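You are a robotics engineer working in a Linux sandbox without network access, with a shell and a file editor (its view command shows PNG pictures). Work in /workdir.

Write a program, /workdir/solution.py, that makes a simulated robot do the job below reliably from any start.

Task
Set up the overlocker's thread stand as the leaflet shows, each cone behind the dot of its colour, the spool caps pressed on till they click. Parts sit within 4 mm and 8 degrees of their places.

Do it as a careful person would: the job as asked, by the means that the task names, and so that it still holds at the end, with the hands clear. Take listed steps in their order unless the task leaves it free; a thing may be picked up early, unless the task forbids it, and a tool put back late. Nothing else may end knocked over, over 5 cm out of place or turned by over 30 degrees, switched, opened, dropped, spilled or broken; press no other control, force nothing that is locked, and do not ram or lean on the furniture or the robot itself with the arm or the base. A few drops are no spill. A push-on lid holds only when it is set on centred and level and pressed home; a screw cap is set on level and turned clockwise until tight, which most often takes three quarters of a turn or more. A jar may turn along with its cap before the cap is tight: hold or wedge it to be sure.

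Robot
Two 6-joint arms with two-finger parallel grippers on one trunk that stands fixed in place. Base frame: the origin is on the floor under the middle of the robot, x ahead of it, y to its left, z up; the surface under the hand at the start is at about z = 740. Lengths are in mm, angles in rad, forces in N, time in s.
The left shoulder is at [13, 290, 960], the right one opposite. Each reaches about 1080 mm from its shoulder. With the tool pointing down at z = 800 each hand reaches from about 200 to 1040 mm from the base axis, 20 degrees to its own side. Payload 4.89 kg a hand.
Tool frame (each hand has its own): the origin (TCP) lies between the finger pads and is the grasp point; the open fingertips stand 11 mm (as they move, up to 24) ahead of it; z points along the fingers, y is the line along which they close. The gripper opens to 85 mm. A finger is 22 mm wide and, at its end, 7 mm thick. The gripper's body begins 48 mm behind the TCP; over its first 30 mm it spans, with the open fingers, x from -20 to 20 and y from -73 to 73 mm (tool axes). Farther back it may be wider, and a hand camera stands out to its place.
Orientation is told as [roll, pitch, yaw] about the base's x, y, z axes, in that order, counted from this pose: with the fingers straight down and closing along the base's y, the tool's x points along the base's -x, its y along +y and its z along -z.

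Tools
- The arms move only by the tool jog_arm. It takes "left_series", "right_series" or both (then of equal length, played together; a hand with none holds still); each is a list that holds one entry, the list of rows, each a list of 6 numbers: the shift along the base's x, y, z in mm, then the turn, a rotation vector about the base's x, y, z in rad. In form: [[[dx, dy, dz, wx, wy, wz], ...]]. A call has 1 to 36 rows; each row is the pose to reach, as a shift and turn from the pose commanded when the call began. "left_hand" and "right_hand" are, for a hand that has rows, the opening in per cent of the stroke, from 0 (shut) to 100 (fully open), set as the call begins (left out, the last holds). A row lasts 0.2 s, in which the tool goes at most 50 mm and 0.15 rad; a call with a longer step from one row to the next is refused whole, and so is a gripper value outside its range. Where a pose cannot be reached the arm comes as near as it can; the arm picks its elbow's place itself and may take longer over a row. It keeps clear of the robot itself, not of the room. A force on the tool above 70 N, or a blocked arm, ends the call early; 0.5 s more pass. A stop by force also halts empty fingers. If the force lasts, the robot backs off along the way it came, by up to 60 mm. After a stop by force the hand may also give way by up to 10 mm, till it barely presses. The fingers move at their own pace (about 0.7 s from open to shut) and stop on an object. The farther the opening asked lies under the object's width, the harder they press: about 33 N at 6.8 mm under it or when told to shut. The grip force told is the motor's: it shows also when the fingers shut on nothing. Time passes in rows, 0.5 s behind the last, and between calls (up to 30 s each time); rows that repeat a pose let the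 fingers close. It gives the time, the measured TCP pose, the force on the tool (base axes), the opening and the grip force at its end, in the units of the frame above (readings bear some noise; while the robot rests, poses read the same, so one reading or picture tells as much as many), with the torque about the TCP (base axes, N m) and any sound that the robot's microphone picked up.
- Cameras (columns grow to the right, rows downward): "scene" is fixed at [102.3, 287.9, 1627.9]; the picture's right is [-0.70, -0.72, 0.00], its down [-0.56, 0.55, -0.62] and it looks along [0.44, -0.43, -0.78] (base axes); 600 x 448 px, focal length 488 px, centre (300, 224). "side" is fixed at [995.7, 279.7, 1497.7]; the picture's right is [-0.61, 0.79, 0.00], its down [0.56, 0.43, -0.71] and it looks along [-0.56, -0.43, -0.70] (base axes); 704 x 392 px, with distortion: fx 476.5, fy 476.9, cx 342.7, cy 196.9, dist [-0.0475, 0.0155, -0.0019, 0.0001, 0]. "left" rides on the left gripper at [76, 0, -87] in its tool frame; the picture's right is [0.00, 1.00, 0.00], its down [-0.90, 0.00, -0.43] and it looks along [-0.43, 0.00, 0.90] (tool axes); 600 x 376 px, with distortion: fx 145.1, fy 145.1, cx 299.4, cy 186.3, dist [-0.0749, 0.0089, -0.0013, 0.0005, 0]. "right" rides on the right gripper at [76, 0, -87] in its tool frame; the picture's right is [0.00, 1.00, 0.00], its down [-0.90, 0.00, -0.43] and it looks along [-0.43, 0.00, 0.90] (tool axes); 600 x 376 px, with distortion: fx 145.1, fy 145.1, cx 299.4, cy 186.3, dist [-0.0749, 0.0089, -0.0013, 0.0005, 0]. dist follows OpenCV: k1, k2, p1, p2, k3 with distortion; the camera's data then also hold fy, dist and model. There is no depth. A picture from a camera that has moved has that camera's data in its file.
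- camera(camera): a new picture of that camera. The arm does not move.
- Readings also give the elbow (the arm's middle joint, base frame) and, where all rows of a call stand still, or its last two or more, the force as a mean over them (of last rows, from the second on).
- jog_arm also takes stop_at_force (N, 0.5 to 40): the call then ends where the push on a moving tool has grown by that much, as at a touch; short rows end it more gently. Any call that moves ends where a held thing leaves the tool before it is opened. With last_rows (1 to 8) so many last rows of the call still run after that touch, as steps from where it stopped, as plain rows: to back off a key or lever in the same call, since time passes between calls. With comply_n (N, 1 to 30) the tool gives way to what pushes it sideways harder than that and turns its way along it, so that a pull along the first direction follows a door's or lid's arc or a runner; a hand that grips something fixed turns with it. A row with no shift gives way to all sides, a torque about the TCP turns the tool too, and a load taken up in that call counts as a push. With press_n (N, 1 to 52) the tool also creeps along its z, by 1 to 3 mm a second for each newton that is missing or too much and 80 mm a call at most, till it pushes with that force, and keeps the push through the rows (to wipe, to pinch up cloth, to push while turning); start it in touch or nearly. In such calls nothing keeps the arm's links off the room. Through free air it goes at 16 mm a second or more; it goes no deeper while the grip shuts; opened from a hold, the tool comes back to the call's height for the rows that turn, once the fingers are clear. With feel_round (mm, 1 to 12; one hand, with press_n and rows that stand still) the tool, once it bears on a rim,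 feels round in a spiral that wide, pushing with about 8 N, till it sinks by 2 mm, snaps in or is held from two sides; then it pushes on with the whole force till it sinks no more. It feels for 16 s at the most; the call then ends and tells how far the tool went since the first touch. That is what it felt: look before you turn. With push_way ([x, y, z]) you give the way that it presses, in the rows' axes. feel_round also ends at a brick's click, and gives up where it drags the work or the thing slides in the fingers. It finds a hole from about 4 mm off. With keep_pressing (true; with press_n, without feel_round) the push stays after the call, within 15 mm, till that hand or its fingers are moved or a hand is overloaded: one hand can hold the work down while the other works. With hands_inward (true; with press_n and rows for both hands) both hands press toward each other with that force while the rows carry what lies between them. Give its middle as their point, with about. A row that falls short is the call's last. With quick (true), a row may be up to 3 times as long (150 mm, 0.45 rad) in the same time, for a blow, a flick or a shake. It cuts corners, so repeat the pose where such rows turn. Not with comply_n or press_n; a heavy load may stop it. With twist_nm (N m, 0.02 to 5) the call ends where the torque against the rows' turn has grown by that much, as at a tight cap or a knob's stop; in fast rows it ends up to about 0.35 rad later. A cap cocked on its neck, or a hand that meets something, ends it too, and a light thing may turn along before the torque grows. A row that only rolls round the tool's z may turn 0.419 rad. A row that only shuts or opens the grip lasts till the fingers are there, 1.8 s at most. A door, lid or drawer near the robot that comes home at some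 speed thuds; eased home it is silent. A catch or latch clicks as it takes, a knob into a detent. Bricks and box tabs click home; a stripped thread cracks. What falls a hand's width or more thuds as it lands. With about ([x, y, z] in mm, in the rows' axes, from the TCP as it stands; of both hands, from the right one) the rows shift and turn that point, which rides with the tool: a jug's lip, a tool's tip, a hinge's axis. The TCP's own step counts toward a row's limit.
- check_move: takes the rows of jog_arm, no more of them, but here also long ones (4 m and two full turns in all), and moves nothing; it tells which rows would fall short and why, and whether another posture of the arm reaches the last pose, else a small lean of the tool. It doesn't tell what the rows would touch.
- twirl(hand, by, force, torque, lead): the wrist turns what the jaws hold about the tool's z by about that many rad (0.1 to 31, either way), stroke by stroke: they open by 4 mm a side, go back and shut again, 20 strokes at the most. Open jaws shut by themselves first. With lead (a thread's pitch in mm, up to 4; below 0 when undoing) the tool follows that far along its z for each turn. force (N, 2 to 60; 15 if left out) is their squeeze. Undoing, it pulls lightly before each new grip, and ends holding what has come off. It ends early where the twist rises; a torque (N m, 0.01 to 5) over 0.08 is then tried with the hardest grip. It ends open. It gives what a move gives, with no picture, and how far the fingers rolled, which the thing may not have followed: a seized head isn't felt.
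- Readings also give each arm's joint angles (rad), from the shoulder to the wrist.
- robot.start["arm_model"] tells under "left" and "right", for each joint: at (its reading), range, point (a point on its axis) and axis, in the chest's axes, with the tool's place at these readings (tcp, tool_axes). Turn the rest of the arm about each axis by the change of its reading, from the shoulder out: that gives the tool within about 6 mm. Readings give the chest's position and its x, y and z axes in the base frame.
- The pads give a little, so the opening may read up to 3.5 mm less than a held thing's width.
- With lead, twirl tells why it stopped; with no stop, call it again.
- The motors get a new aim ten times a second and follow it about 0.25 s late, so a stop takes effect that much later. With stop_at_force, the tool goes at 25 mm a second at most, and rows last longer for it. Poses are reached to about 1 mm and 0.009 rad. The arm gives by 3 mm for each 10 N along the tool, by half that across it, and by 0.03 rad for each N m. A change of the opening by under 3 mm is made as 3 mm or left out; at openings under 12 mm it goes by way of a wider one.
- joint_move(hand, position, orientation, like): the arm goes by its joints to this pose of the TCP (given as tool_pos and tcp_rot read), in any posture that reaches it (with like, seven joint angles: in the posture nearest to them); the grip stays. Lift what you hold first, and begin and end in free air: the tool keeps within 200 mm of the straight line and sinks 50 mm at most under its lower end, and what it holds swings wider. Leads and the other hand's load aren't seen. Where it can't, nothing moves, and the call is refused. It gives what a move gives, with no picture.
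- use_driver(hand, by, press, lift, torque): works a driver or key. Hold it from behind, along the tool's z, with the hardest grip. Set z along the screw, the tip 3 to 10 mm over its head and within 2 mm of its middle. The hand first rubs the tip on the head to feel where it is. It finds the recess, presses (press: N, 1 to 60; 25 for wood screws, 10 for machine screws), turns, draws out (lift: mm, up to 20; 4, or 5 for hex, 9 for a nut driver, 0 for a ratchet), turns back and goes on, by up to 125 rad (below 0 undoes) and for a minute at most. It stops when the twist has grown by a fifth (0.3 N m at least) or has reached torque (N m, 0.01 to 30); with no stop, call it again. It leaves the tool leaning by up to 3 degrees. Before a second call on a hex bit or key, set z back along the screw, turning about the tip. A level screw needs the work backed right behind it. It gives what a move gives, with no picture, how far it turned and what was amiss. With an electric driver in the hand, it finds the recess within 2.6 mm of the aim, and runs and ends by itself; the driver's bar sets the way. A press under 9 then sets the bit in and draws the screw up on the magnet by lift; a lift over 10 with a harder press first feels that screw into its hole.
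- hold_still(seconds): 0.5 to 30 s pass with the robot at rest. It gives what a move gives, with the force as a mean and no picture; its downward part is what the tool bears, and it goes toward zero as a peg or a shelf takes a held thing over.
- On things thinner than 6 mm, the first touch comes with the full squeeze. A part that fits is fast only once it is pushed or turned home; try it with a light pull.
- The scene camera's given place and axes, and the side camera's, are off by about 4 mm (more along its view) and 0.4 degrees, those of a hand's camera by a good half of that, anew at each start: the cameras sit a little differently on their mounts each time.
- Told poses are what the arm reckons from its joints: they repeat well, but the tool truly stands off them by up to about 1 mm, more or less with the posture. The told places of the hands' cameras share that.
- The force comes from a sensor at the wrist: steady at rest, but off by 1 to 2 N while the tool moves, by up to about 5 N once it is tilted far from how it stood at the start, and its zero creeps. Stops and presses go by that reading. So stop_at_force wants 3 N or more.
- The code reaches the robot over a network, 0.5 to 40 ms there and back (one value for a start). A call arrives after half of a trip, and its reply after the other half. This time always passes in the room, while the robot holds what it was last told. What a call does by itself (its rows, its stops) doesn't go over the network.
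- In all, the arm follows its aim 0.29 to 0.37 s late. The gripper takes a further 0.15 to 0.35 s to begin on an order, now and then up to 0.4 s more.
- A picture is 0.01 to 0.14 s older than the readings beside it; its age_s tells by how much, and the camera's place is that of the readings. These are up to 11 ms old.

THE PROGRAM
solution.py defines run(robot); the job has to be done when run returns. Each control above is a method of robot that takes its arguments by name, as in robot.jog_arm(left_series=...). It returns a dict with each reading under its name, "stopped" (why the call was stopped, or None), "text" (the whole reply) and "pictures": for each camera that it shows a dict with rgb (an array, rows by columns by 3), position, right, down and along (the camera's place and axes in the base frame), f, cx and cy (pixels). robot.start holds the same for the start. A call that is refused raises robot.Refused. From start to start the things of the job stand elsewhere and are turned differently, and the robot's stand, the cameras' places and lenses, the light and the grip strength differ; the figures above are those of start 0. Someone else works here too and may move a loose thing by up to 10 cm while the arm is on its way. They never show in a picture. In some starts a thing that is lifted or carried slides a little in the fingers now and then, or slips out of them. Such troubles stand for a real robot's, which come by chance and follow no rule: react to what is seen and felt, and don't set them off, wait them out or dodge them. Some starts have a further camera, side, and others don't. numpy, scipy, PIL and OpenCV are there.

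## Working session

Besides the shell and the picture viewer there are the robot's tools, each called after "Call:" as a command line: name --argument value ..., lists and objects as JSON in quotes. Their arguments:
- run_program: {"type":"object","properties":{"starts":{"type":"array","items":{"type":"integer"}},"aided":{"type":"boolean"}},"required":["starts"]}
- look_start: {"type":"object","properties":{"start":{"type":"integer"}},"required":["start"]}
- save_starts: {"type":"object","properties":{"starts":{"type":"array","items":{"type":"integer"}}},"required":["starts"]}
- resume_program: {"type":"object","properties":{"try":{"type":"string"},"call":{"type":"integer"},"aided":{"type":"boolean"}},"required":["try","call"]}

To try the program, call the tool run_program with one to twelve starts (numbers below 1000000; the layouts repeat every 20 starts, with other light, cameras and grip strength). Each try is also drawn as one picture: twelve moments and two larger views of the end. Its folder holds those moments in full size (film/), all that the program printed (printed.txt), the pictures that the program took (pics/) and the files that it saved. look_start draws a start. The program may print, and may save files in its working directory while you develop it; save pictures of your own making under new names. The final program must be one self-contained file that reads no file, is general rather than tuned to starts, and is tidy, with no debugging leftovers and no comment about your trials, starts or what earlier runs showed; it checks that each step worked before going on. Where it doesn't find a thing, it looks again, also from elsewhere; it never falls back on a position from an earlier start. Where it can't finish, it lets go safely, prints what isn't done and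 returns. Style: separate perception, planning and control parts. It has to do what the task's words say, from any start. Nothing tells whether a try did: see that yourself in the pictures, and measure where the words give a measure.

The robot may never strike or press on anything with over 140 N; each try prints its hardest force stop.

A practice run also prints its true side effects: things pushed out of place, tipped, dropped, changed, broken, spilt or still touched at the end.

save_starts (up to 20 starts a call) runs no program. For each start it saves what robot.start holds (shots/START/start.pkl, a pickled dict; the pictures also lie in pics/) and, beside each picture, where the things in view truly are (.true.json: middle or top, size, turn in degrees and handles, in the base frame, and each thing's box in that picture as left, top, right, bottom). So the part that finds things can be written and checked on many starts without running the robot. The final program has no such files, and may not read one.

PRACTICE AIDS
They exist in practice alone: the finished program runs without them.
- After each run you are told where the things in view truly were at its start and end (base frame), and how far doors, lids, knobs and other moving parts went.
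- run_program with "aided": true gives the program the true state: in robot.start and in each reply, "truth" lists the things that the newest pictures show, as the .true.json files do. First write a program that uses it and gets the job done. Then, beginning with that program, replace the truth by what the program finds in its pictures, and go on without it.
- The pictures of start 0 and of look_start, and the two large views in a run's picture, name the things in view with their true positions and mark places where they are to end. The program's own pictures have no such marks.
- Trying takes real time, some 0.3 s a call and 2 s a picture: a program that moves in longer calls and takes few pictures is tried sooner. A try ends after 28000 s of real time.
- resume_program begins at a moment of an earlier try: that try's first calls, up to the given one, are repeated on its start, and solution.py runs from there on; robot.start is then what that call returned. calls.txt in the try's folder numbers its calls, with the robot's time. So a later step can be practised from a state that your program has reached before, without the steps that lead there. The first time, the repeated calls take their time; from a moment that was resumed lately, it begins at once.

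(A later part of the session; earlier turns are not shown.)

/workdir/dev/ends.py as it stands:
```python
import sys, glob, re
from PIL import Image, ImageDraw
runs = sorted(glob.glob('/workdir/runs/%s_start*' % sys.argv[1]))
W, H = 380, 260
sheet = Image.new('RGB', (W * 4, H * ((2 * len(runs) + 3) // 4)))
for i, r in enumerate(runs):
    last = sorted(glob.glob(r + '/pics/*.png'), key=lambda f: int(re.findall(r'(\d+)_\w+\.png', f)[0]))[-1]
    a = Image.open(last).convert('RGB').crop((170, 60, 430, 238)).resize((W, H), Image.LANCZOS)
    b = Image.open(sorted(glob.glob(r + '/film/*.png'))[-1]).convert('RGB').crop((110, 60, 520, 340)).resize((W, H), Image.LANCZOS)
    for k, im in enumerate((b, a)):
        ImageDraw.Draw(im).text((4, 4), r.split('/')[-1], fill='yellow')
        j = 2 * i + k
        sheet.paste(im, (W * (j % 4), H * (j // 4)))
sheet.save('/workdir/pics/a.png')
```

View /workdir/pics/a.png

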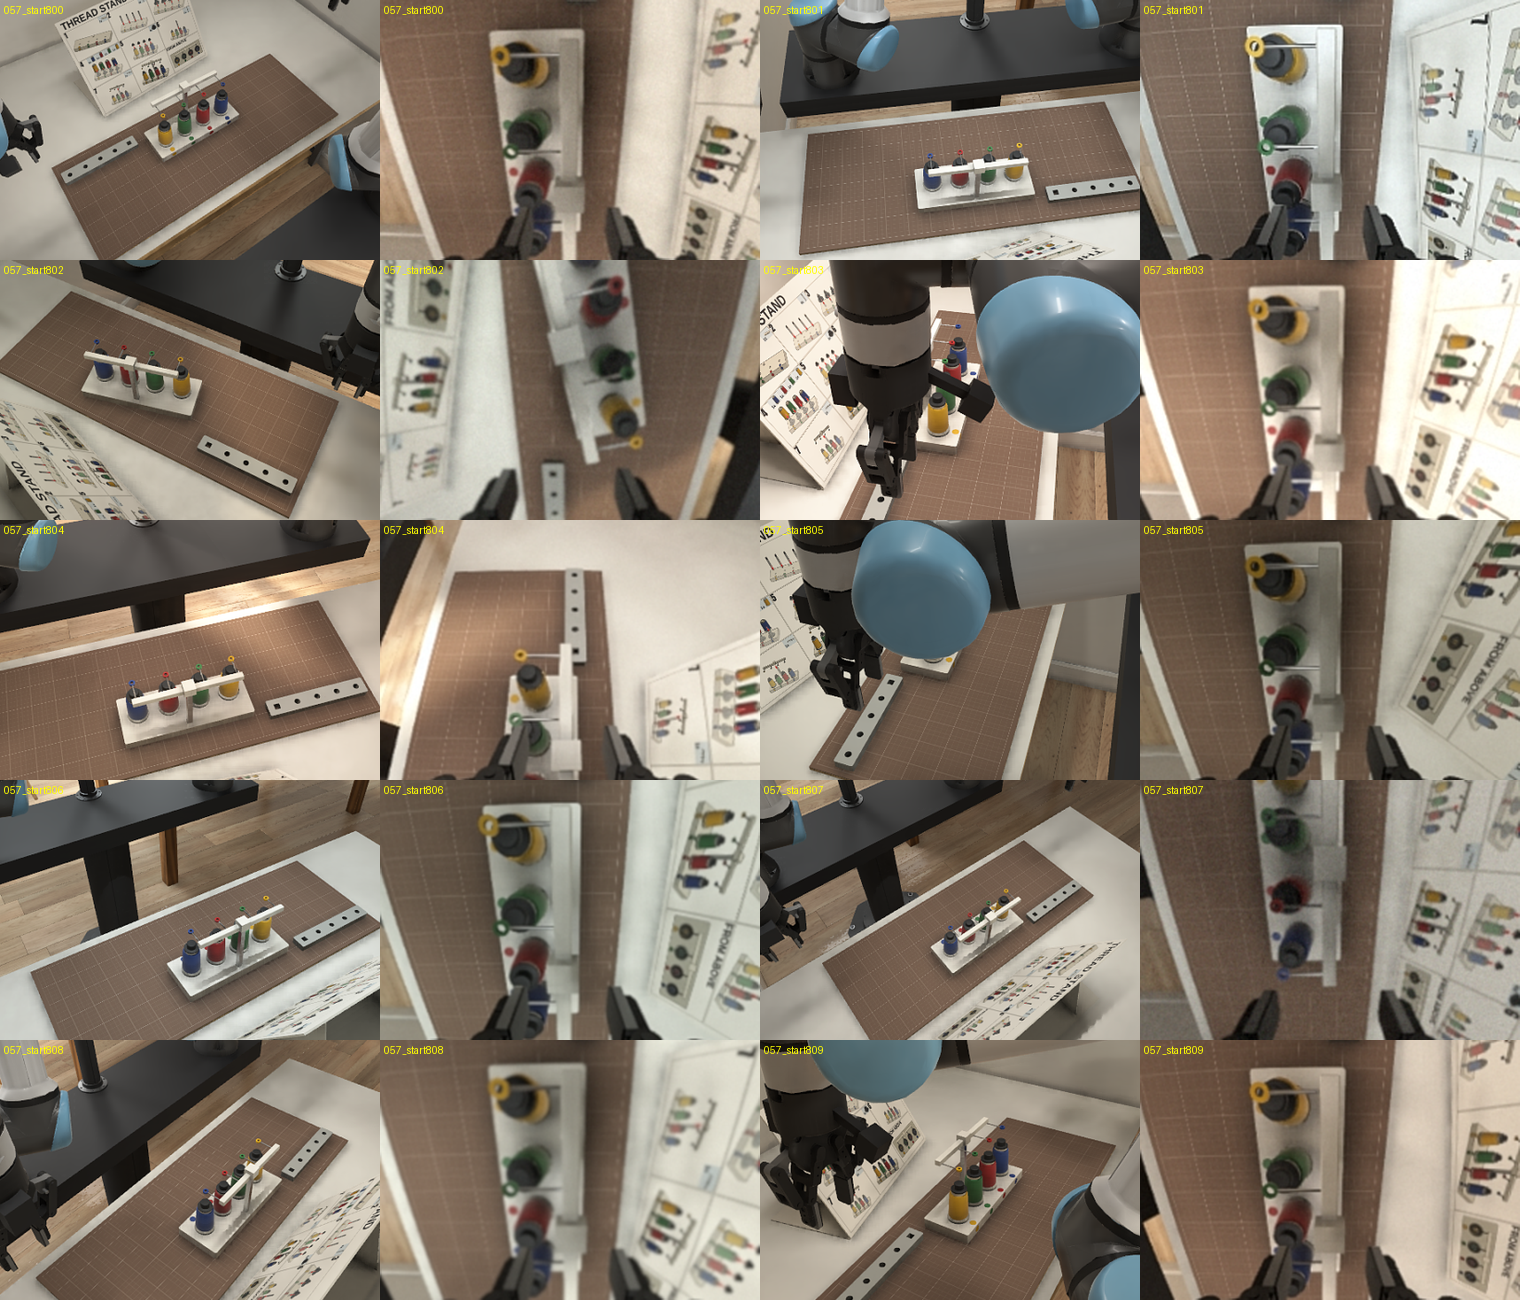

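Call:
run_program --starts '[810,811,812,813,814,815,816,817,818,819]'

```text
start 810: the program ran to its end; ended at 792 s after 475 calls; force stops 0; side effects: none; picture: runs/058_start810/film.png
truly, at the start (base frame, mm): thread stand base middle [445.0, 10.0, 761.0], turned -90.0 degrees; spindle middle [495.0, 375.0, 797.0], turned -90.0 degrees; cone holder middle [388.0, -209.0, 762.0], turned 135.0 degrees; overlocker cone middle [295.0, 220.0, 782.0], turned -90.0 degrees; spindle middle [495.0, 330.0, 797.0], turned -90.0 degrees; cone holder middle [346.0, -368.0, 762.0], turned 54.0 degrees; overlocker cone middle [368.0, 300.0, 782.0], turned -165.0 degrees; spindle middle [495.0, 285.0, 797.0], turned -90.0 degrees; cone holder middle [544.0, -354.0, 762.0], turned -9.0 degrees; overlocker cone middle [395.0, 210.0, 782.0], turned -90.0 degrees; spindle middle [495.0, 240.0, 797.0], turned -90.0 degrees; cone holder middle [433.0, -329.0, 762.0], turned -116.0 degrees; overlocker cone middle [295.0, 310.0, 782.0], turned -90.0 degrees; square mast middle [495.0, 195.0, 824.0], turned -90.0 degrees; thread guide middle [303.0, 52.0, 759.0], turned -85.0 degrees; spool cap middle [450.0, -190.0, 760.0], turned -90.0 degrees
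truly, at the end (base frame, mm): thread stand base middle [445.0, 10.0, 761.0], turned -90.0 degrees; spindle middle [437.0, -86.0, 803.0], turned -90.0 degrees; cone holder middle [437.0, -22.0, 786.0], turned 150.0 degrees; overlocker cone middle [437.0, 107.0, 810.0], turned -90.0 degrees; spindle middle [437.0, -22.0, 803.0], turned -90.0 degrees; cone holder middle [437.0, 107.0, 786.0], turned 70.0 degrees; overlocker cone middle [437.0, 43.0, 810.0], turned -165.0 degrees; spindle middle [437.0, 42.0, 803.0], turned -90.0 degrees; cone holder middle [437.0, -86.0, 786.0], turned -24.0 degrees; overlocker cone middle [437.0, -22.0, 810.0], turned -90.0 degrees; spindle middle [437.0, 106.0, 803.0], turned -90.0 degrees; cone holder middle [437.0, 43.0, 786.0], turned -142.0 degrees; overlocker cone middle [437.0, -85.0, 810.0], turned -120.0 degrees; square mast middle [481.0, 10.0, 830.0], turned -90.0 degrees; thread guide middle [462.0, 10.0, 899.0], turned -90.0 degrees; spool cap middle [437.0, -22.0, 848.0], turned -105.0 degrees
cone holder at +32 mm along the base: the cone holder is no longer there

start 811: the program ran to its end; ended at 1258 s after 733 calls; force stops 0; side effects: none; picture: runs/058_start811/film.png
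truly, at the start (base frame, mm): thread stand base middle [545.0, -40.0, 761.0], turned -90.0 degrees; spindle middle [595.0, 325.0, 797.0], turned -90.0 degrees; cone holder middle [413.0, -278.0, 762.0], turned 174.0 degrees; overlocker cone middle [395.0, 170.0, 782.0], turned -90.0 degrees; spindle middle [595.0, 280.0, 797.0], turned -90.0 degrees; cone holder middle [402.0, -345.0, 762.0], turned -176.0 degrees; overlocker cone middle [485.0, 250.0, 782.0], turned -90.0 degrees; spindle middle [595.0, 235.0, 797.0], turned -90.0 degrees; cone holder middle [673.0, -272.0, 758.0], turned 89.0 degrees; overlocker cone middle [495.0, 160.0, 782.0], turned -90.0 degrees; spindle middle [595.0, 190.0, 797.0], turned -90.0 degrees; cone holder middle [464.0, -391.0, 762.0], turned 80.0 degrees; overlocker cone middle [395.0, 260.0, 782.0], turned -90.0 degrees; square mast middle [595.0, 145.0, 824.0], turned -90.0 degrees; thread guide middle [401.0, -40.0, 759.0], turned -90.0 degrees; spool cap middle [536.0, -252.0, 760.0], turned -101.0 degrees
truly, at the end (base frame, mm): thread stand base middle [545.0, -40.0, 761.0], turned -90.0 degrees; spindle middle [537.0, -136.0, 803.0], turned -92.0 degrees; cone holder middle [537.0, -72.0, 786.0], turned -156.0 degrees; overlocker cone middle [537.0, 56.0, 810.0], turned -90.0 degrees; spindle middle [537.0, 56.0, 803.0], turned -116.0 degrees; cone holder middle [537.0, -7.0, 786.0], turned -146.0 degrees; overlocker cone middle [537.0, -8.0, 810.0], turned -90.0 degrees; spindle middle [537.0, -72.0, 803.0], turned -90.0 degrees; cone holder middle [537.0, -135.0, 786.0], turned 87.0 degrees; overlocker cone middle [537.0, -72.0, 810.0], turned -98.0 degrees; spindle middle [537.0, -8.0, 803.0], turned -90.0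 degrees; cone holder middle [537.0, 56.0, 786.0], turned 109.0 degrees; overlocker cone middle [537.0, -136.0, 810.0], turned -90.0 degrees; square mast middle [581.0, -40.0, 830.0], turned -91.0 degrees; thread guide middle [561.0, -40.0, 899.0], turned -90.0 degrees; spool cap middle [537.0, -136.0, 848.0], turned -132.0 degrees
spindle at -32 mm along the base: the spindle slipped out of the fingers
spindle at -32 mm along the base: the spindle slipped out of the fingers
spindle at +96 mm along the base: no grip suits the spindle
spindle at +96 mm along the base: no grip suits the spindle
cone holder at -96 mm along the base: the cone holder slipped out of the fingers
red cone at -32 mm along the base: the red cone slipped out of the fingers
spool cap at +96 mm along the base: the spool cap is no longer there
thread guide at +0 mm along the base: the thread guide is no longer there

start 812: the program ran to its end; ended at 666 s after 402 calls; force stops 0; side effects: none; picture: runs/058_start812/film.png
truly, at the start (base frame, mm): thread stand base middle [495.0, -90.0, 761.0], turned -90.0 degrees; spindle middle [545.0, 275.0, 797.0], turned -90.0 degrees; cone holder middle [408.0, -440.0, 762.0], turned 138.0 degrees; overlocker cone middle [345.0, 120.0, 782.0], turned -90.0 degrees; spindle middle [545.0, 230.0, 797.0], turned -90.0 degrees; cone holder middle [335.0, -457.0, 762.0], turned -15.0 degrees; overlocker cone middle [435.0, 200.0, 782.0], turned -90.0 degrees; spindle middle [545.0, 185.0, 797.0], turned -90.0 degrees; cone holder middle [425.0, -290.0, 762.0], turned -90.0 degrees; overlocker cone middle [445.0, 110.0, 782.0], turned -90.0 degrees; spindle middle [545.0, 140.0, 797.0], turned -90.0 degrees; cone holder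 middle [584.0, -465.0, 762.0], turned 65.0 degrees; overlocker cone middle [345.0, 210.0, 782.0], turned -90.0 degrees; square mast middle [545.0, 95.0, 824.0], turned -90.0 degrees; thread guide middle [353.0, -60.0, 759.0], turned -118.0 degrees; spool cap middle [500.0, -290.0, 760.0], turned -90.0 degrees
truly, at the end (base frame, mm): thread stand base middle [495.0, -90.0, 761.0], turned -90.0 degrees; spindle middle [487.0, -186.0, 803.0], turned -90.0 degrees; cone holder middle [488.0, -122.0, 786.0], turned 123.0 degrees; overlocker cone middle [488.0, 6.0, 810.0], turned -90.0 degrees; spindle middle [487.0, -122.0, 803.0], turned -90.0 degrees; cone holder middle [488.0, 6.0, 786.0], turned -16.0 degrees; overlocker cone middle [488.0, -57.0, 810.0], turned -90.0 degrees; spindle middle [487.0, -58.0, 803.0], turned -90.0 degrees; cone holder middle [488.0, -186.0, 786.0], turned -90.0 degrees; overlocker cone middle [488.0, -122.0, 810.0], turned -90.0 degrees; spindle middle [487.0, 6.0, 803.0], turned -90.0 degrees; cone holder middle [488.0, -58.0, 786.0], turned 51.0 degrees; overlocker cone middle [488.0, -186.0, 810.0], turned -90.0 degrees; square mast middle [531.0, -89.0, 830.0], turned -90.0 degrees; thread guide middle [512.0, -90.0, 899.0], turned -90.0 degrees; spool cap middle [487.0, -186.0, 848.0], turned -105.0 degrees

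start 813: the program ran to its end; ended at 740 s after 453 calls; force stops 0; side effects: none; picture: runs/058_start813/film.png
truly, at the start (base frame, mm): thread stand base middle [495.0, -90.0, 761.0], turned -90.0 degrees; spindle middle [545.0, 275.0, 797.0], turned -90.0 degrees; cone holder middle [486.0, -434.0, 762.0], turned 69.0 degrees; overlocker cone middle [345.0, 120.0, 782.0], turned -90.0 degrees; spindle middle [545.0, 230.0, 797.0], turned -90.0 degrees; cone holder middle [388.0, -364.0, 762.0], turned -108.0 degrees; overlocker cone middle [435.0, 200.0, 782.0], turned -90.0 degrees; spindle middle [545.0, 185.0, 797.0], turned -90.0 degrees; cone holder middle [294.0, -314.0, 762.0], turned 91.0 degrees; overlocker cone middle [427.0, 92.0, 782.0], turned -34.0 degrees; spindle middle [545.0, 140.0, 797.0], turned -90.0 degrees; cone holder middle [374.0, -462.0, 762.0], turned 139.0 degrees; overlocker cone middle [345.0, 210.0, 782.0], turned -90.0 degrees; square mast middle [545.0, 95.0, 824.0], turned -90.0 degrees; thread guide middle [351.0, -90.0, 759.0], turned -90.0 degrees; spool cap middle [500.0, -290.0, 760.0], turned -90.0 degrees
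truly, at the end (base frame, mm): thread stand base middle [495.0, -90.0, 761.0], turned -90.0 degrees; spindle middle [487.0, -186.0, 803.0], turned -90.0 degrees; cone holder middle [487.0, -58.0, 786.0], turned 68.0 degrees; overlocker cone middle [487.0, 7.0, 810.0], turned -90.0 degrees; spindle middle [487.0, -122.0, 803.0], turned -90.0 degrees; cone holder middle [487.0, -186.0, 786.0], turned -82.0 degrees; overlocker cone middle [487.0, -57.0, 810.0], turned -90.0 degrees; spindle middle [487.0, -58.0, 803.0], turned -90.0 degrees; cone holder middle [487.0, -122.0, 786.0], turned 142.0 degrees; overlocker cone middle [487.0, -122.0, 810.0], turned -34.0 degrees; spindle middle [487.0, 6.0, 803.0], turned -70.0 degrees; cone holder middle [487.0, 6.0, 786.0], turned 155.0 degrees; overlocker cone middle [487.0, -186.0, 810.0], turned -91.0 degrees; square mast middle [531.0, -90.0, 830.0], turned -90.0 degrees; thread guide middle [512.0, -90.0, 899.0], turned -90.0 degrees; spool cap middle [487.0, -186.0, 848.0], turned -75.0 degrees
cone holder at -96 mm along the base: the cone holder is no longer there
yellow cone at +96 mm along the base: the yellow cone has shifted in the fingers

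start 814: the program ran to its end; ended at 747 s after 462 calls; force stops 0; side effects: none; picture: runs/058_start814/film.png
truly, at the start (base frame, mm): thread stand base middle [570.0, -60.0, 761.0], turned -88.0 degrees; spindle middle [648.0, 320.0, 797.0], turned -90.0 degrees; cone holder middle [540.0, -403.0, 762.0], turned -122.0 degrees; overlocker cone middle [447.0, 166.0, 782.0], turned -90.0 degrees; spindle middle [647.0, 275.0, 797.0], turned -90.0 degrees; cone holder middle [406.0, -391.0, 762.0], turned 41.0 degrees; overlocker cone middle [573.0, 249.0, 782.0], turned -59.0 degrees; spindle middle [647.0, 230.0, 797.0], turned -90.0 degrees; cone holder middle [377.0, -286.0, 760.0], turned -176.0 degrees; overlocker cone middle [547.0, 156.0, 782.0], turned -90.0 degrees; spindle middle [647.0, 185.0, 797.0], turned -90.0 degrees; cone holder middle [702.0, -381.0, 762.0], turned -5.0 degrees; overlocker cone middle [438.0, 251.0, 782.0], turned -47.0 degrees; square mast middle [647.0, 140.0, 824.0], turned -90.0 degrees; thread guide middle [451.0, -44.0, 759.0], turned -90.0 degrees; spool cap middle [600.0, -245.0, 760.0], turned -90.0 degrees
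truly, at the end (base frame, mm): thread stand base middle [570.0, -60.0, 761.0], turned -88.0 degrees; cone holder middle [563.0, -92.0, 786.0], turned -106.0 degrees; overlocker cone middle [559.0, 37.0, 810.0], turned -90.0 degrees; spindle middle [563.0, -92.0, 803.0], turned -91.0 degrees; cone holder middle [559.0, 36.0, 786.0], turned 11.0 degrees; overlocker cone middle [560.0, -27.0, 810.0], turned -59.0 degrees; spindle middle [561.0, -28.0, 803.0], turned -90.0 degrees; cone holder middle [565.0, -156.0, 786.0], turned -70.0 degrees; overlocker cone middle [563.0, -91.0, 810.0], turned -90.0 degrees; spindle middle [558.0, 36.0, 803.0], turned -91.0 degrees; overlocker cone middle [565.0, -156.0, 810.0], turned -46.0 degrees; square mast middle [606.0, -58.0, 830.0], turned -88.0 degrees; thread guide middle [586.0, -59.0, 899.0], turned -89.0 degrees; spool cap middle [565.0, -156.0, 848.0], turned -91.0 degrees; spool cap middle [561.0, -28.0, 848.0], turned -78.0 degrees; spool cap middle [563.0, -92.0, 848.0], turned -76.0 degrees
spool cap at +32 mm along the base: the spool cap is no longer there

start 815: the program ran to its end; ended at 721 s after 423 calls; force stops 0; side effects: none; picture: runs/058_start815/film.png
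truly, at the start (base frame, mm): thread stand base middle [545.0, 60.0, 761.0], turned -90.0 degrees; spindle middle [595.0, 425.0, 797.0], turned -90.0 degrees; cone holder middle [327.0, -235.0, 760.0], turned -132.0 degrees; overlocker cone middle [395.0, 270.0, 782.0], turned -90.0 degrees; spindle middle [595.0, 380.0, 797.0], turned -90.0 degrees; cone holder middle [456.0, -316.0, 762.0], turned 118.0 degrees; overlocker cone middle [520.0, 333.0, 782.0], turned 18.0 degrees; spindle middle [595.0, 335.0, 797.0], turned -90.0 degrees; cone holder middle [613.0, -316.0, 762.0], turned 65.0 degrees; overlocker cone middle [495.0, 260.0, 782.0], turned -90.0 degrees; spindle middle [595.0, 290.0, 797.0], turned -90.0 degrees; cone holder middle [434.0, -165.0, 762.0], turned -117.0 degrees; overlocker cone middle [416.0, 350.0, 782.0], turned 75.0 degrees; square mast middle [595.0, 245.0, 824.0], turned -90.0 degrees; thread guide middle [401.0, 60.0, 759.0], turned -90.0 degrees; spool cap middle [550.0, -140.0, 760.0], turned -90.0 degrees
truly, at the end (base frame, mm): thread stand base middle [545.0, 60.0, 761.0], turned -90.0 degrees; spindle middle [537.0, -36.0, 803.0], turned -90.0 degrees; overlocker cone middle [537.0, 156.0, 810.0], turned -90.0 degrees; spindle middle [537.0, 28.0, 803.0], turned -89.0 degrees; overlocker cone middle [537.0, 93.0, 810.0], turned 17.0 degrees; spindle middle [537.0, 92.0, 803.0], turned -90.0 degrees; cone holder middle [537.0, 92.0, 786.0], turned 81.0 degrees; overlocker cone middle [537.0, 29.0, 810.0], turned -90.0 degrees; spindle middle [537.0, 156.0, 803.0], turned -89.0 degrees; overlocker cone middle [538.0, -36.0, 810.0], turned 74.0 degrees; square mast middle [581.0, 61.0, 830.0], turned -90.0 degrees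; thread guide middle [562.0, 60.0, 899.0], turned -90.0 degrees; spool cap middle [537.0, -36.0, 848.0], turned -75.0 degrees; spool cap middle [537.0, 92.0, 848.0], turned -75.0 degrees; spool cap middle [537.0, 28.0, 848.0], turned -75.0 degrees; spool cap middle [537.0, 156.0, 848.0], turned -106.0 degrees

start 816: the program ran to its end; ended at 827 s after 478 calls; force stops 0; side effects: none; picture: runs/058_start816/film.png
truly, at the start (base frame, mm): thread stand base middle [545.0, 10.0, 761.0], turned -90.0 degrees; spindle middle [595.0, 375.0, 797.0], turned -90.0 degrees; cone holder middle [326.0, -225.0, 759.0], turned 107.0 degrees; overlocker cone middle [395.0, 220.0, 782.0], turned -90.0 degrees; spindle middle [595.0, 330.0, 797.0], turned -90.0 degrees; cone holder middle [447.0, -368.0, 762.0], turned 109.0 degrees; overlocker cone middle [485.0, 300.0, 782.0], turned -90.0 degrees; spindle middle [595.0, 285.0, 797.0], turned -90.0 degrees; cone holder middle [329.0, -308.0, 761.0], turned 30.0 degrees; overlocker cone middle [495.0, 210.0, 782.0], turned -90.0 degrees; spindle middle [595.0, 240.0, 797.0], turned -90.0 degrees; cone holder middle [406.0, -231.0, 762.0], turned -113.0 degrees; overlocker cone middle [386.0, 295.0, 782.0], turned 17.0 degrees; square mast middle [595.0, 195.0, 824.0], turned -90.0 degrees; thread guide middle [433.0, -1.0, 759.0], turned -84.0 degrees; spool cap middle [550.0, -190.0, 760.0], turned -90.0 degrees
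truly, at the end (base frame, mm): thread stand base middle [545.0, 10.0, 761.0], turned -90.0 degrees; spindle middle [537.0, -86.0, 803.0], turned -90.0 degrees; cone holder middle [537.0, -21.0, 786.0], turned -174.0 degrees; overlocker cone middle [537.0, 107.0, 810.0], turned -90.0 degrees; spindle middle [537.0, -22.0, 803.0], turned -90.0 degrees; cone holder middle [537.0, 107.0, 786.0], turned 80.0 degrees; overlocker cone middle [537.0, 43.0, 810.0], turned -90.0 degrees; spindle middle [537.0, 42.0, 803.0], turned -90.0 degrees; cone holder middle [537.0, 43.0, 786.0], turned 98.0 degrees; overlocker cone middle [537.0, -21.0, 810.0], turned -90.0 degrees; spindle middle [537.0, 106.0, 803.0], turned -89.0 degrees; cone holder middle [537.0, -86.0, 786.0], turned -128.0 degrees; overlocker cone middle [537.0, -85.0, 810.0], turned 16.0 degrees; square mast middle [581.0, 10.0, 830.0], turned -90.0 degrees; thread guide middle [562.0, 10.0, 899.0], turned -91.0 degrees; spool cap middle [537.0, -86.0, 848.0], turned -105.0 degrees

start 817: the program ran to its end; ended at 1059 s after 605 calls; force stops 0; side effects: stand cone blue on the floor; picture: runs/058_start817/film.png
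truly, at the start (base frame, mm): thread stand base middle [695.0, -40.0, 761.0], turned -90.0 degrees; spindle middle [745.0, 325.0, 797.0], turned -90.0 degrees; cone holder middle [610.0, -321.0, 762.0], turned -146.0 degrees; overlocker cone middle [545.0, 170.0, 782.0], turned -90.0 degrees; spindle middle [745.0, 280.0, 797.0], turned -90.0 degrees; cone holder middle [489.0, -379.0, 762.0], turned -105.0 degrees; overlocker cone middle [635.0, 250.0, 782.0], turned -90.0 degrees; spindle middle [745.0, 235.0, 797.0], turned -90.0 degrees; cone holder middle [475.0, -297.0, 759.0], turned -66.0 degrees; overlocker cone middle [645.0, 160.0, 782.0], turned -90.0 degrees; spindle middle [745.0, 190.0, 797.0], turned -90.0 degrees; cone holder middle [694.0, -410.0, 762.0], turned 40.0 degrees; overlocker cone middle [526.0, 273.0, 782.0], turned 1.0 degrees; square mast middle [745.0, 145.0, 824.0], turned -90.0 degrees; thread guide middle [582.0, -9.0, 759.0], turned -80.0 degrees; spool cap middle [700.0, -240.0, 760.0], turned -90.0 degrees
truly, at the end (base frame, mm): thread stand base middle [695.0, -40.0, 761.0], turned -90.0 degrees; spindle middle [687.0, -136.0, 803.0], turned -90.0 degrees; cone holder middle [687.0, -72.0, 786.0], turned -162.0 degrees; overlocker cone middle [687.0, 57.0, 810.0], turned -90.0 degrees; spindle middle [687.0, -72.0, 803.0], turned -90.0 degrees; overlocker cone middle [687.0, -8.0, 810.0], turned -91.0 degrees; spindle middle [687.0, -8.0, 803.0], turned -90.0 degrees; cone holder middle [687.0, -137.0, 786.0], turned 8.0 degrees; overlocker cone middle [687.0, -72.0, 810.0], turned -90.0 degrees; spindle middle [687.0, 56.0, 803.0], turned -90.0 degrees; cone holder middle [687.0, -7.0, 786.0], turned 4.0 degrees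; overlocker cone middle [210.0, 191.0, 20.0], turned -62.0 degrees; square mast middle [731.0, -39.0, 830.0], turned -90.0 degrees; thread guide middle [711.0, -39.0, 899.0], turned -90.0 degrees; spool cap middle [700.0, -240.0, 760.0], turned -90.0 degrees; spool cap middle [687.0, -8.0, 848.0], turned -157.0 degrees
blue cone at -96 mm along the base: the blue cone slipped out of the fingers
blue cone at -96 mm along the base: no blue cone was found
blue cone at -96 mm along the base: no blue cone was found
blue cone at -96 mm along the base: no blue cone was found
blue cone at -96 mm along the base: no blue cone was found
blue cone at -96 mm along the base: no blue cone was found
blue cone at -96 mm along the base: no blue cone was found
Not done: blue cone at -96 mm along the base
Not done: spool cap at -96 mm along the base

start 818: the program ran to its end; ended at 679 s after 407 calls; force stops 0; side effects: none; picture: runs/058_start818/film.png
truly, at the start (base frame, mm): thread stand base middle [545.0, -90.0, 761.0], turned -90.0 degrees; spindle middle [595.0, 275.0, 797.0], turned -90.0 degrees; cone holder middle [466.0, -296.0, 762.0], turned 139.0 degrees; overlocker cone middle [409.0, 137.0, 782.0], turned -125.0 degrees; spindle middle [595.0, 230.0, 797.0], turned -90.0 degrees; cone holder middle [471.0, -437.0, 762.0], turned -44.0 degrees; overlocker cone middle [485.0, 200.0, 782.0], turned -90.0 degrees; spindle middle [595.0, 185.0, 797.0], turned -90.0 degrees; cone holder middle [567.0, -442.0, 762.0], turned -74.0 degrees; overlocker cone middle [495.0, 110.0, 782.0], turned -90.0 degrees; spindle middle [595.0, 140.0, 797.0], turned -90.0 degrees; cone holder middle [357.0, -375.0, 762.0], turned 10.0 degrees; overlocker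 cone middle [406.0, 214.0, 782.0], turned -90.0 degrees; square mast middle [595.0, 95.0, 824.0], turned -90.0 degrees; thread guide middle [443.0, -116.0, 759.0], turned 87.0 degrees; spool cap middle [550.0, -290.0, 760.0], turned -90.0 degrees
truly, at the end (base frame, mm): thread stand base middle [545.0, -90.0, 761.0], turned -90.0 degrees; spindle middle [537.0, -186.0, 803.0], turned -90.0 degrees; cone holder middle [538.0, -186.0, 786.0], turned 169.0 degrees; overlocker cone middle [538.0, 7.0, 810.0], turned -125.0 degrees; spindle middle [537.0, -122.0, 803.0], turned -90.0 degrees; cone holder middle [537.0, 6.0, 786.0], turned -13.0 degrees; overlocker cone middle [537.0, -58.0, 810.0], turned -90.0 degrees; spindle middle [537.0, -58.0, 803.0], turned -91.0 degrees; cone holder middle [537.0, -58.0, 786.0], turned -43.0 degrees; overlocker cone middle [537.0, -122.0, 810.0], turned -90.0 degrees; spindle middle [537.0, 6.0, 803.0], turned -90.0 degrees; cone holder middle [538.0, -122.0, 786.0], turned 40.0 degrees; overlocker cone middle [538.0, -185.0, 810.0], turned -90.0 degrees; square mast middle [581.0, -90.0, 830.0], turned -90.0 degrees; thread guide middle [562.0, -91.0, 899.0], turned -90.0 degrees; spool cap middle [537.0, -186.0, 848.0], turned -75.0 degrees

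start 819: the program ran to its end; ended at 711 s after 420 calls; force stops 0; side effects: none; picture: runs/058_start819/film.png
truly, at the start (base frame, mm): thread stand base middle [795.0, -40.0, 761.0], turned -90.0 degrees; spindle middle [845.0, 325.0, 797.0], turned -90.0 degrees; cone holder middle [804.0, -386.0, 762.0], turned -74.0 degrees; overlocker cone middle [645.0, 170.0, 782.0], turned -90.0 degrees; spindle middle [845.0, 280.0, 797.0], turned -90.0 degrees; cone holder middle [591.0, -383.0, 762.0], turned -167.0 degrees; overlocker cone middle [719.0, 245.0, 782.0], turned -22.0 degrees; spindle middle [845.0, 235.0, 797.0], turned -90.0 degrees; cone holder middle [574.0, -312.0, 759.0], turned -44.0 degrees; overlocker cone middle [745.0, 160.0, 782.0], turned -90.0 degrees; spindle middle [845.0, 190.0, 797.0], turned -90.0 degrees; cone holder middle [692.0, -341.0, 762.0], turned -164.0 degrees; overlocker cone middle [642.0, 274.0, 782.0], turned 173.0 degrees; square mast middle [845.0, 145.0, 824.0], turned -90.0 degrees; thread guide middle [651.0, -40.0, 759.0], turned -90.0 degrees; spool cap middle [800.0, -240.0, 760.0], turned -90.0 degrees
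truly, at the end (base frame, mm): thread stand base middle [795.0, -40.0, 761.0], turned -90.0 degrees; spindle middle [787.0, -136.0, 803.0], turned -165.0 degrees; cone holder middle [788.0, -8.0, 786.0], turned -102.0 degrees; overlocker cone middle [787.0, 56.0, 810.0], turned -90.0 degrees; spindle middle [787.0, -72.0, 803.0], turned -90.0 degrees; cone holder middle [787.0, 56.0, 786.0], turned 164.0 degrees; overlocker cone middle [787.0, -8.0, 810.0], turned -21.0 degrees; spindle middle [787.0, -8.0, 803.0], turned -92.0 degrees; cone holder middle [788.0, -136.0, 786.0], turned 20.0 degrees; overlocker cone middle [788.0, -72.0, 810.0], turned -90.0 degrees; spindle middle [787.0, 56.0, 803.0], turned -90.0 degrees; cone holder middle [787.0, -72.0, 786.0], turned 169.0 degrees; overlocker cone middle [788.0, -136.0, 810.0], turned 83.0 degrees; square mast middle [831.0, -40.0, 830.0], turned -90.0 degrees; thread guide middle [812.0, -40.0, 899.0], turned -90.0 degrees; spool cap middle [787.0, -136.0, 848.0], turned -105.0 degrees
```

```bash
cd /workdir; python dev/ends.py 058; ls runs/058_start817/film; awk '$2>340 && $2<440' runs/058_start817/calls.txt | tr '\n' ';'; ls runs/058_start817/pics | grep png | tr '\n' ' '
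```

```text
00_0s.png
01_44s.png
02_70s.png
03_135s.png
04_175s.png
05_256s.png
06_322s.png
07_450s.png
08_565s.png
09_786s.png
10_924s.png
11_1059s.png
197 342.3 s jog_arm;198 342.3 s camera;199 344.0 s jog_arm;200 345.3 s jog_arm;201 351.0 s jog_arm;202 351.0 s camera;203 352.5 s jog_arm;204 357.2 s jog_arm;205 358.4 s jog_arm;206 360.1 s jog_arm;207 360.1 s camera;208 360.2 s check_move;209 364.1 s jog_arm;210 364.1 s camera;211 364.3 s check_move;212 364.3 s check_move;213 366.7 s jog_arm;214 366.7 s camera;215 369.4 s jog_arm;216 369.4 s camera;217 371.7 s jog_arm;218 373.0 s jog_arm;219 377.9 s jog_arm;220 377.9 s camera;221 379.4 s jog_arm;222 384.0 s jog_arm;223 385.3 s jog_arm;224 386.9 s jog_arm;225 386.9 s camera;226 392.2 s jog_arm;227 392.3 s check_move;228 397.1 s jog_arm;229 397.1 s camera;230 397.4 s check_move;231 397.4 s check_move;232 399.9 s jog_arm;233 399.9 s camera;234 402.8 s jog_arm;235 402.8 s camera;236 405.2 s jog_arm;237 406.4 s jog_arm;238 408.6 s jog_arm;239 410.0 s jog_arm;240 411.1 s jog_arm;241 411.1 s check_move;242 415.4 s jog_arm;243 415.4 s camera;244 415.5 s check_move;245 418.3 s jog_arm;246 418.3 s camera;247 418.4 s check_move;248 421.2 s jog_arm;249 421.2 s camera;250 428.5 s check_move;251 431.4 s jog_arm;252 431.4 s camera;253 431.5 s check_move;254 434.5 s jog_arm;255 434.5 s camera;256 434.6 s check_move;257 438.1 s jog_arm;258 438.1 s camera;000_left.png 000_right.png 000_scene.png 000_side.png 002_left.png 004_right.png 009_right.png 013_right.png 016_right.png 021_left.png 025_left.png 028_left.png 034_right.png 037_right.png 042_right.png 045_right.png 051_left.png 054_left.png 059_left.png 062_left.png 066_left.png 071_left.png 074_left.png 080_left.png 087_left.png 090_left.png 095_left.png 098_left.png 103_left.png 108_left.png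 112_left.png 116_left.png 118_left.png 123_left.png 130_left.png 134_left.png 138_left.png 140_left.png 145_left.png 150_left.png 155_right.png 159_right.png 161_right.png 167_right.png 173_right.png 176_right.png 180_right.png 183_right.png 187_right.png 193_right.png 196_right.png 200_right.png 203_right.png 213_right.png 216_right.png 219_right.png 222_right.png 227_right.png 229_right.png 233_right.png 239_right.png 242_right.png 246_right.png 248_right.png 253_right.png 258_right.png 262_left.png 267_left.png 269_left.png 277_left.png 280_left.png 284_left.png 287_left.png 290_left.png 293_left.png 298_right.png 301_right.png 304_right.png 307_right.png 310_right.png 314_right.png 317_right.png 320_right.png 323_right.png 328_left.png 331_left.png 334_left.png 339_left.png 342_left.png 346_left.png 349_left.png 352_left.png 355_left.png 360_right.png 363_right.png 366_right.png 371_right.png 374_right.png 377_right.png 381_right.png 384_right.png 387_right.png 391_left.png 394_left.png 398_left.png 403_left.png 407_left.png 409_left.png 413_left.png 420_left.png 423_left.png 427_left.png 432_left.png 436_left.png 441_left.png 445_left.png 449_left.png 451_left.png 455_left.png 460_left.png 464_right.png 468_right.png 471_right.png 475_right.png 483_right.png 487_right.png 489_right.png 494_right.png 503_right.png 507_right.png 509_right.png 513_right.png 522_right.png 525_right.png 528_right.png 531_right.png 534_right.png 537_right.png 541_left.png 544_left.png 548_left.png 553_left.png 556_left.png 559_left.png 562_left.png 565_left.png 568_left.png 573_right.png 576_right.png 579_right.png 584_right.png 587_right.png 590_right.png 593_right.png 596_right.png 599_right.png 604_left.png 607_left.png 610_left.png 615_left.png 619_left.png 621_left.png 625_left.png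 632_left.png 635_left.png 641_left.png 644_left.png 648_left.png 655_left.png 
```

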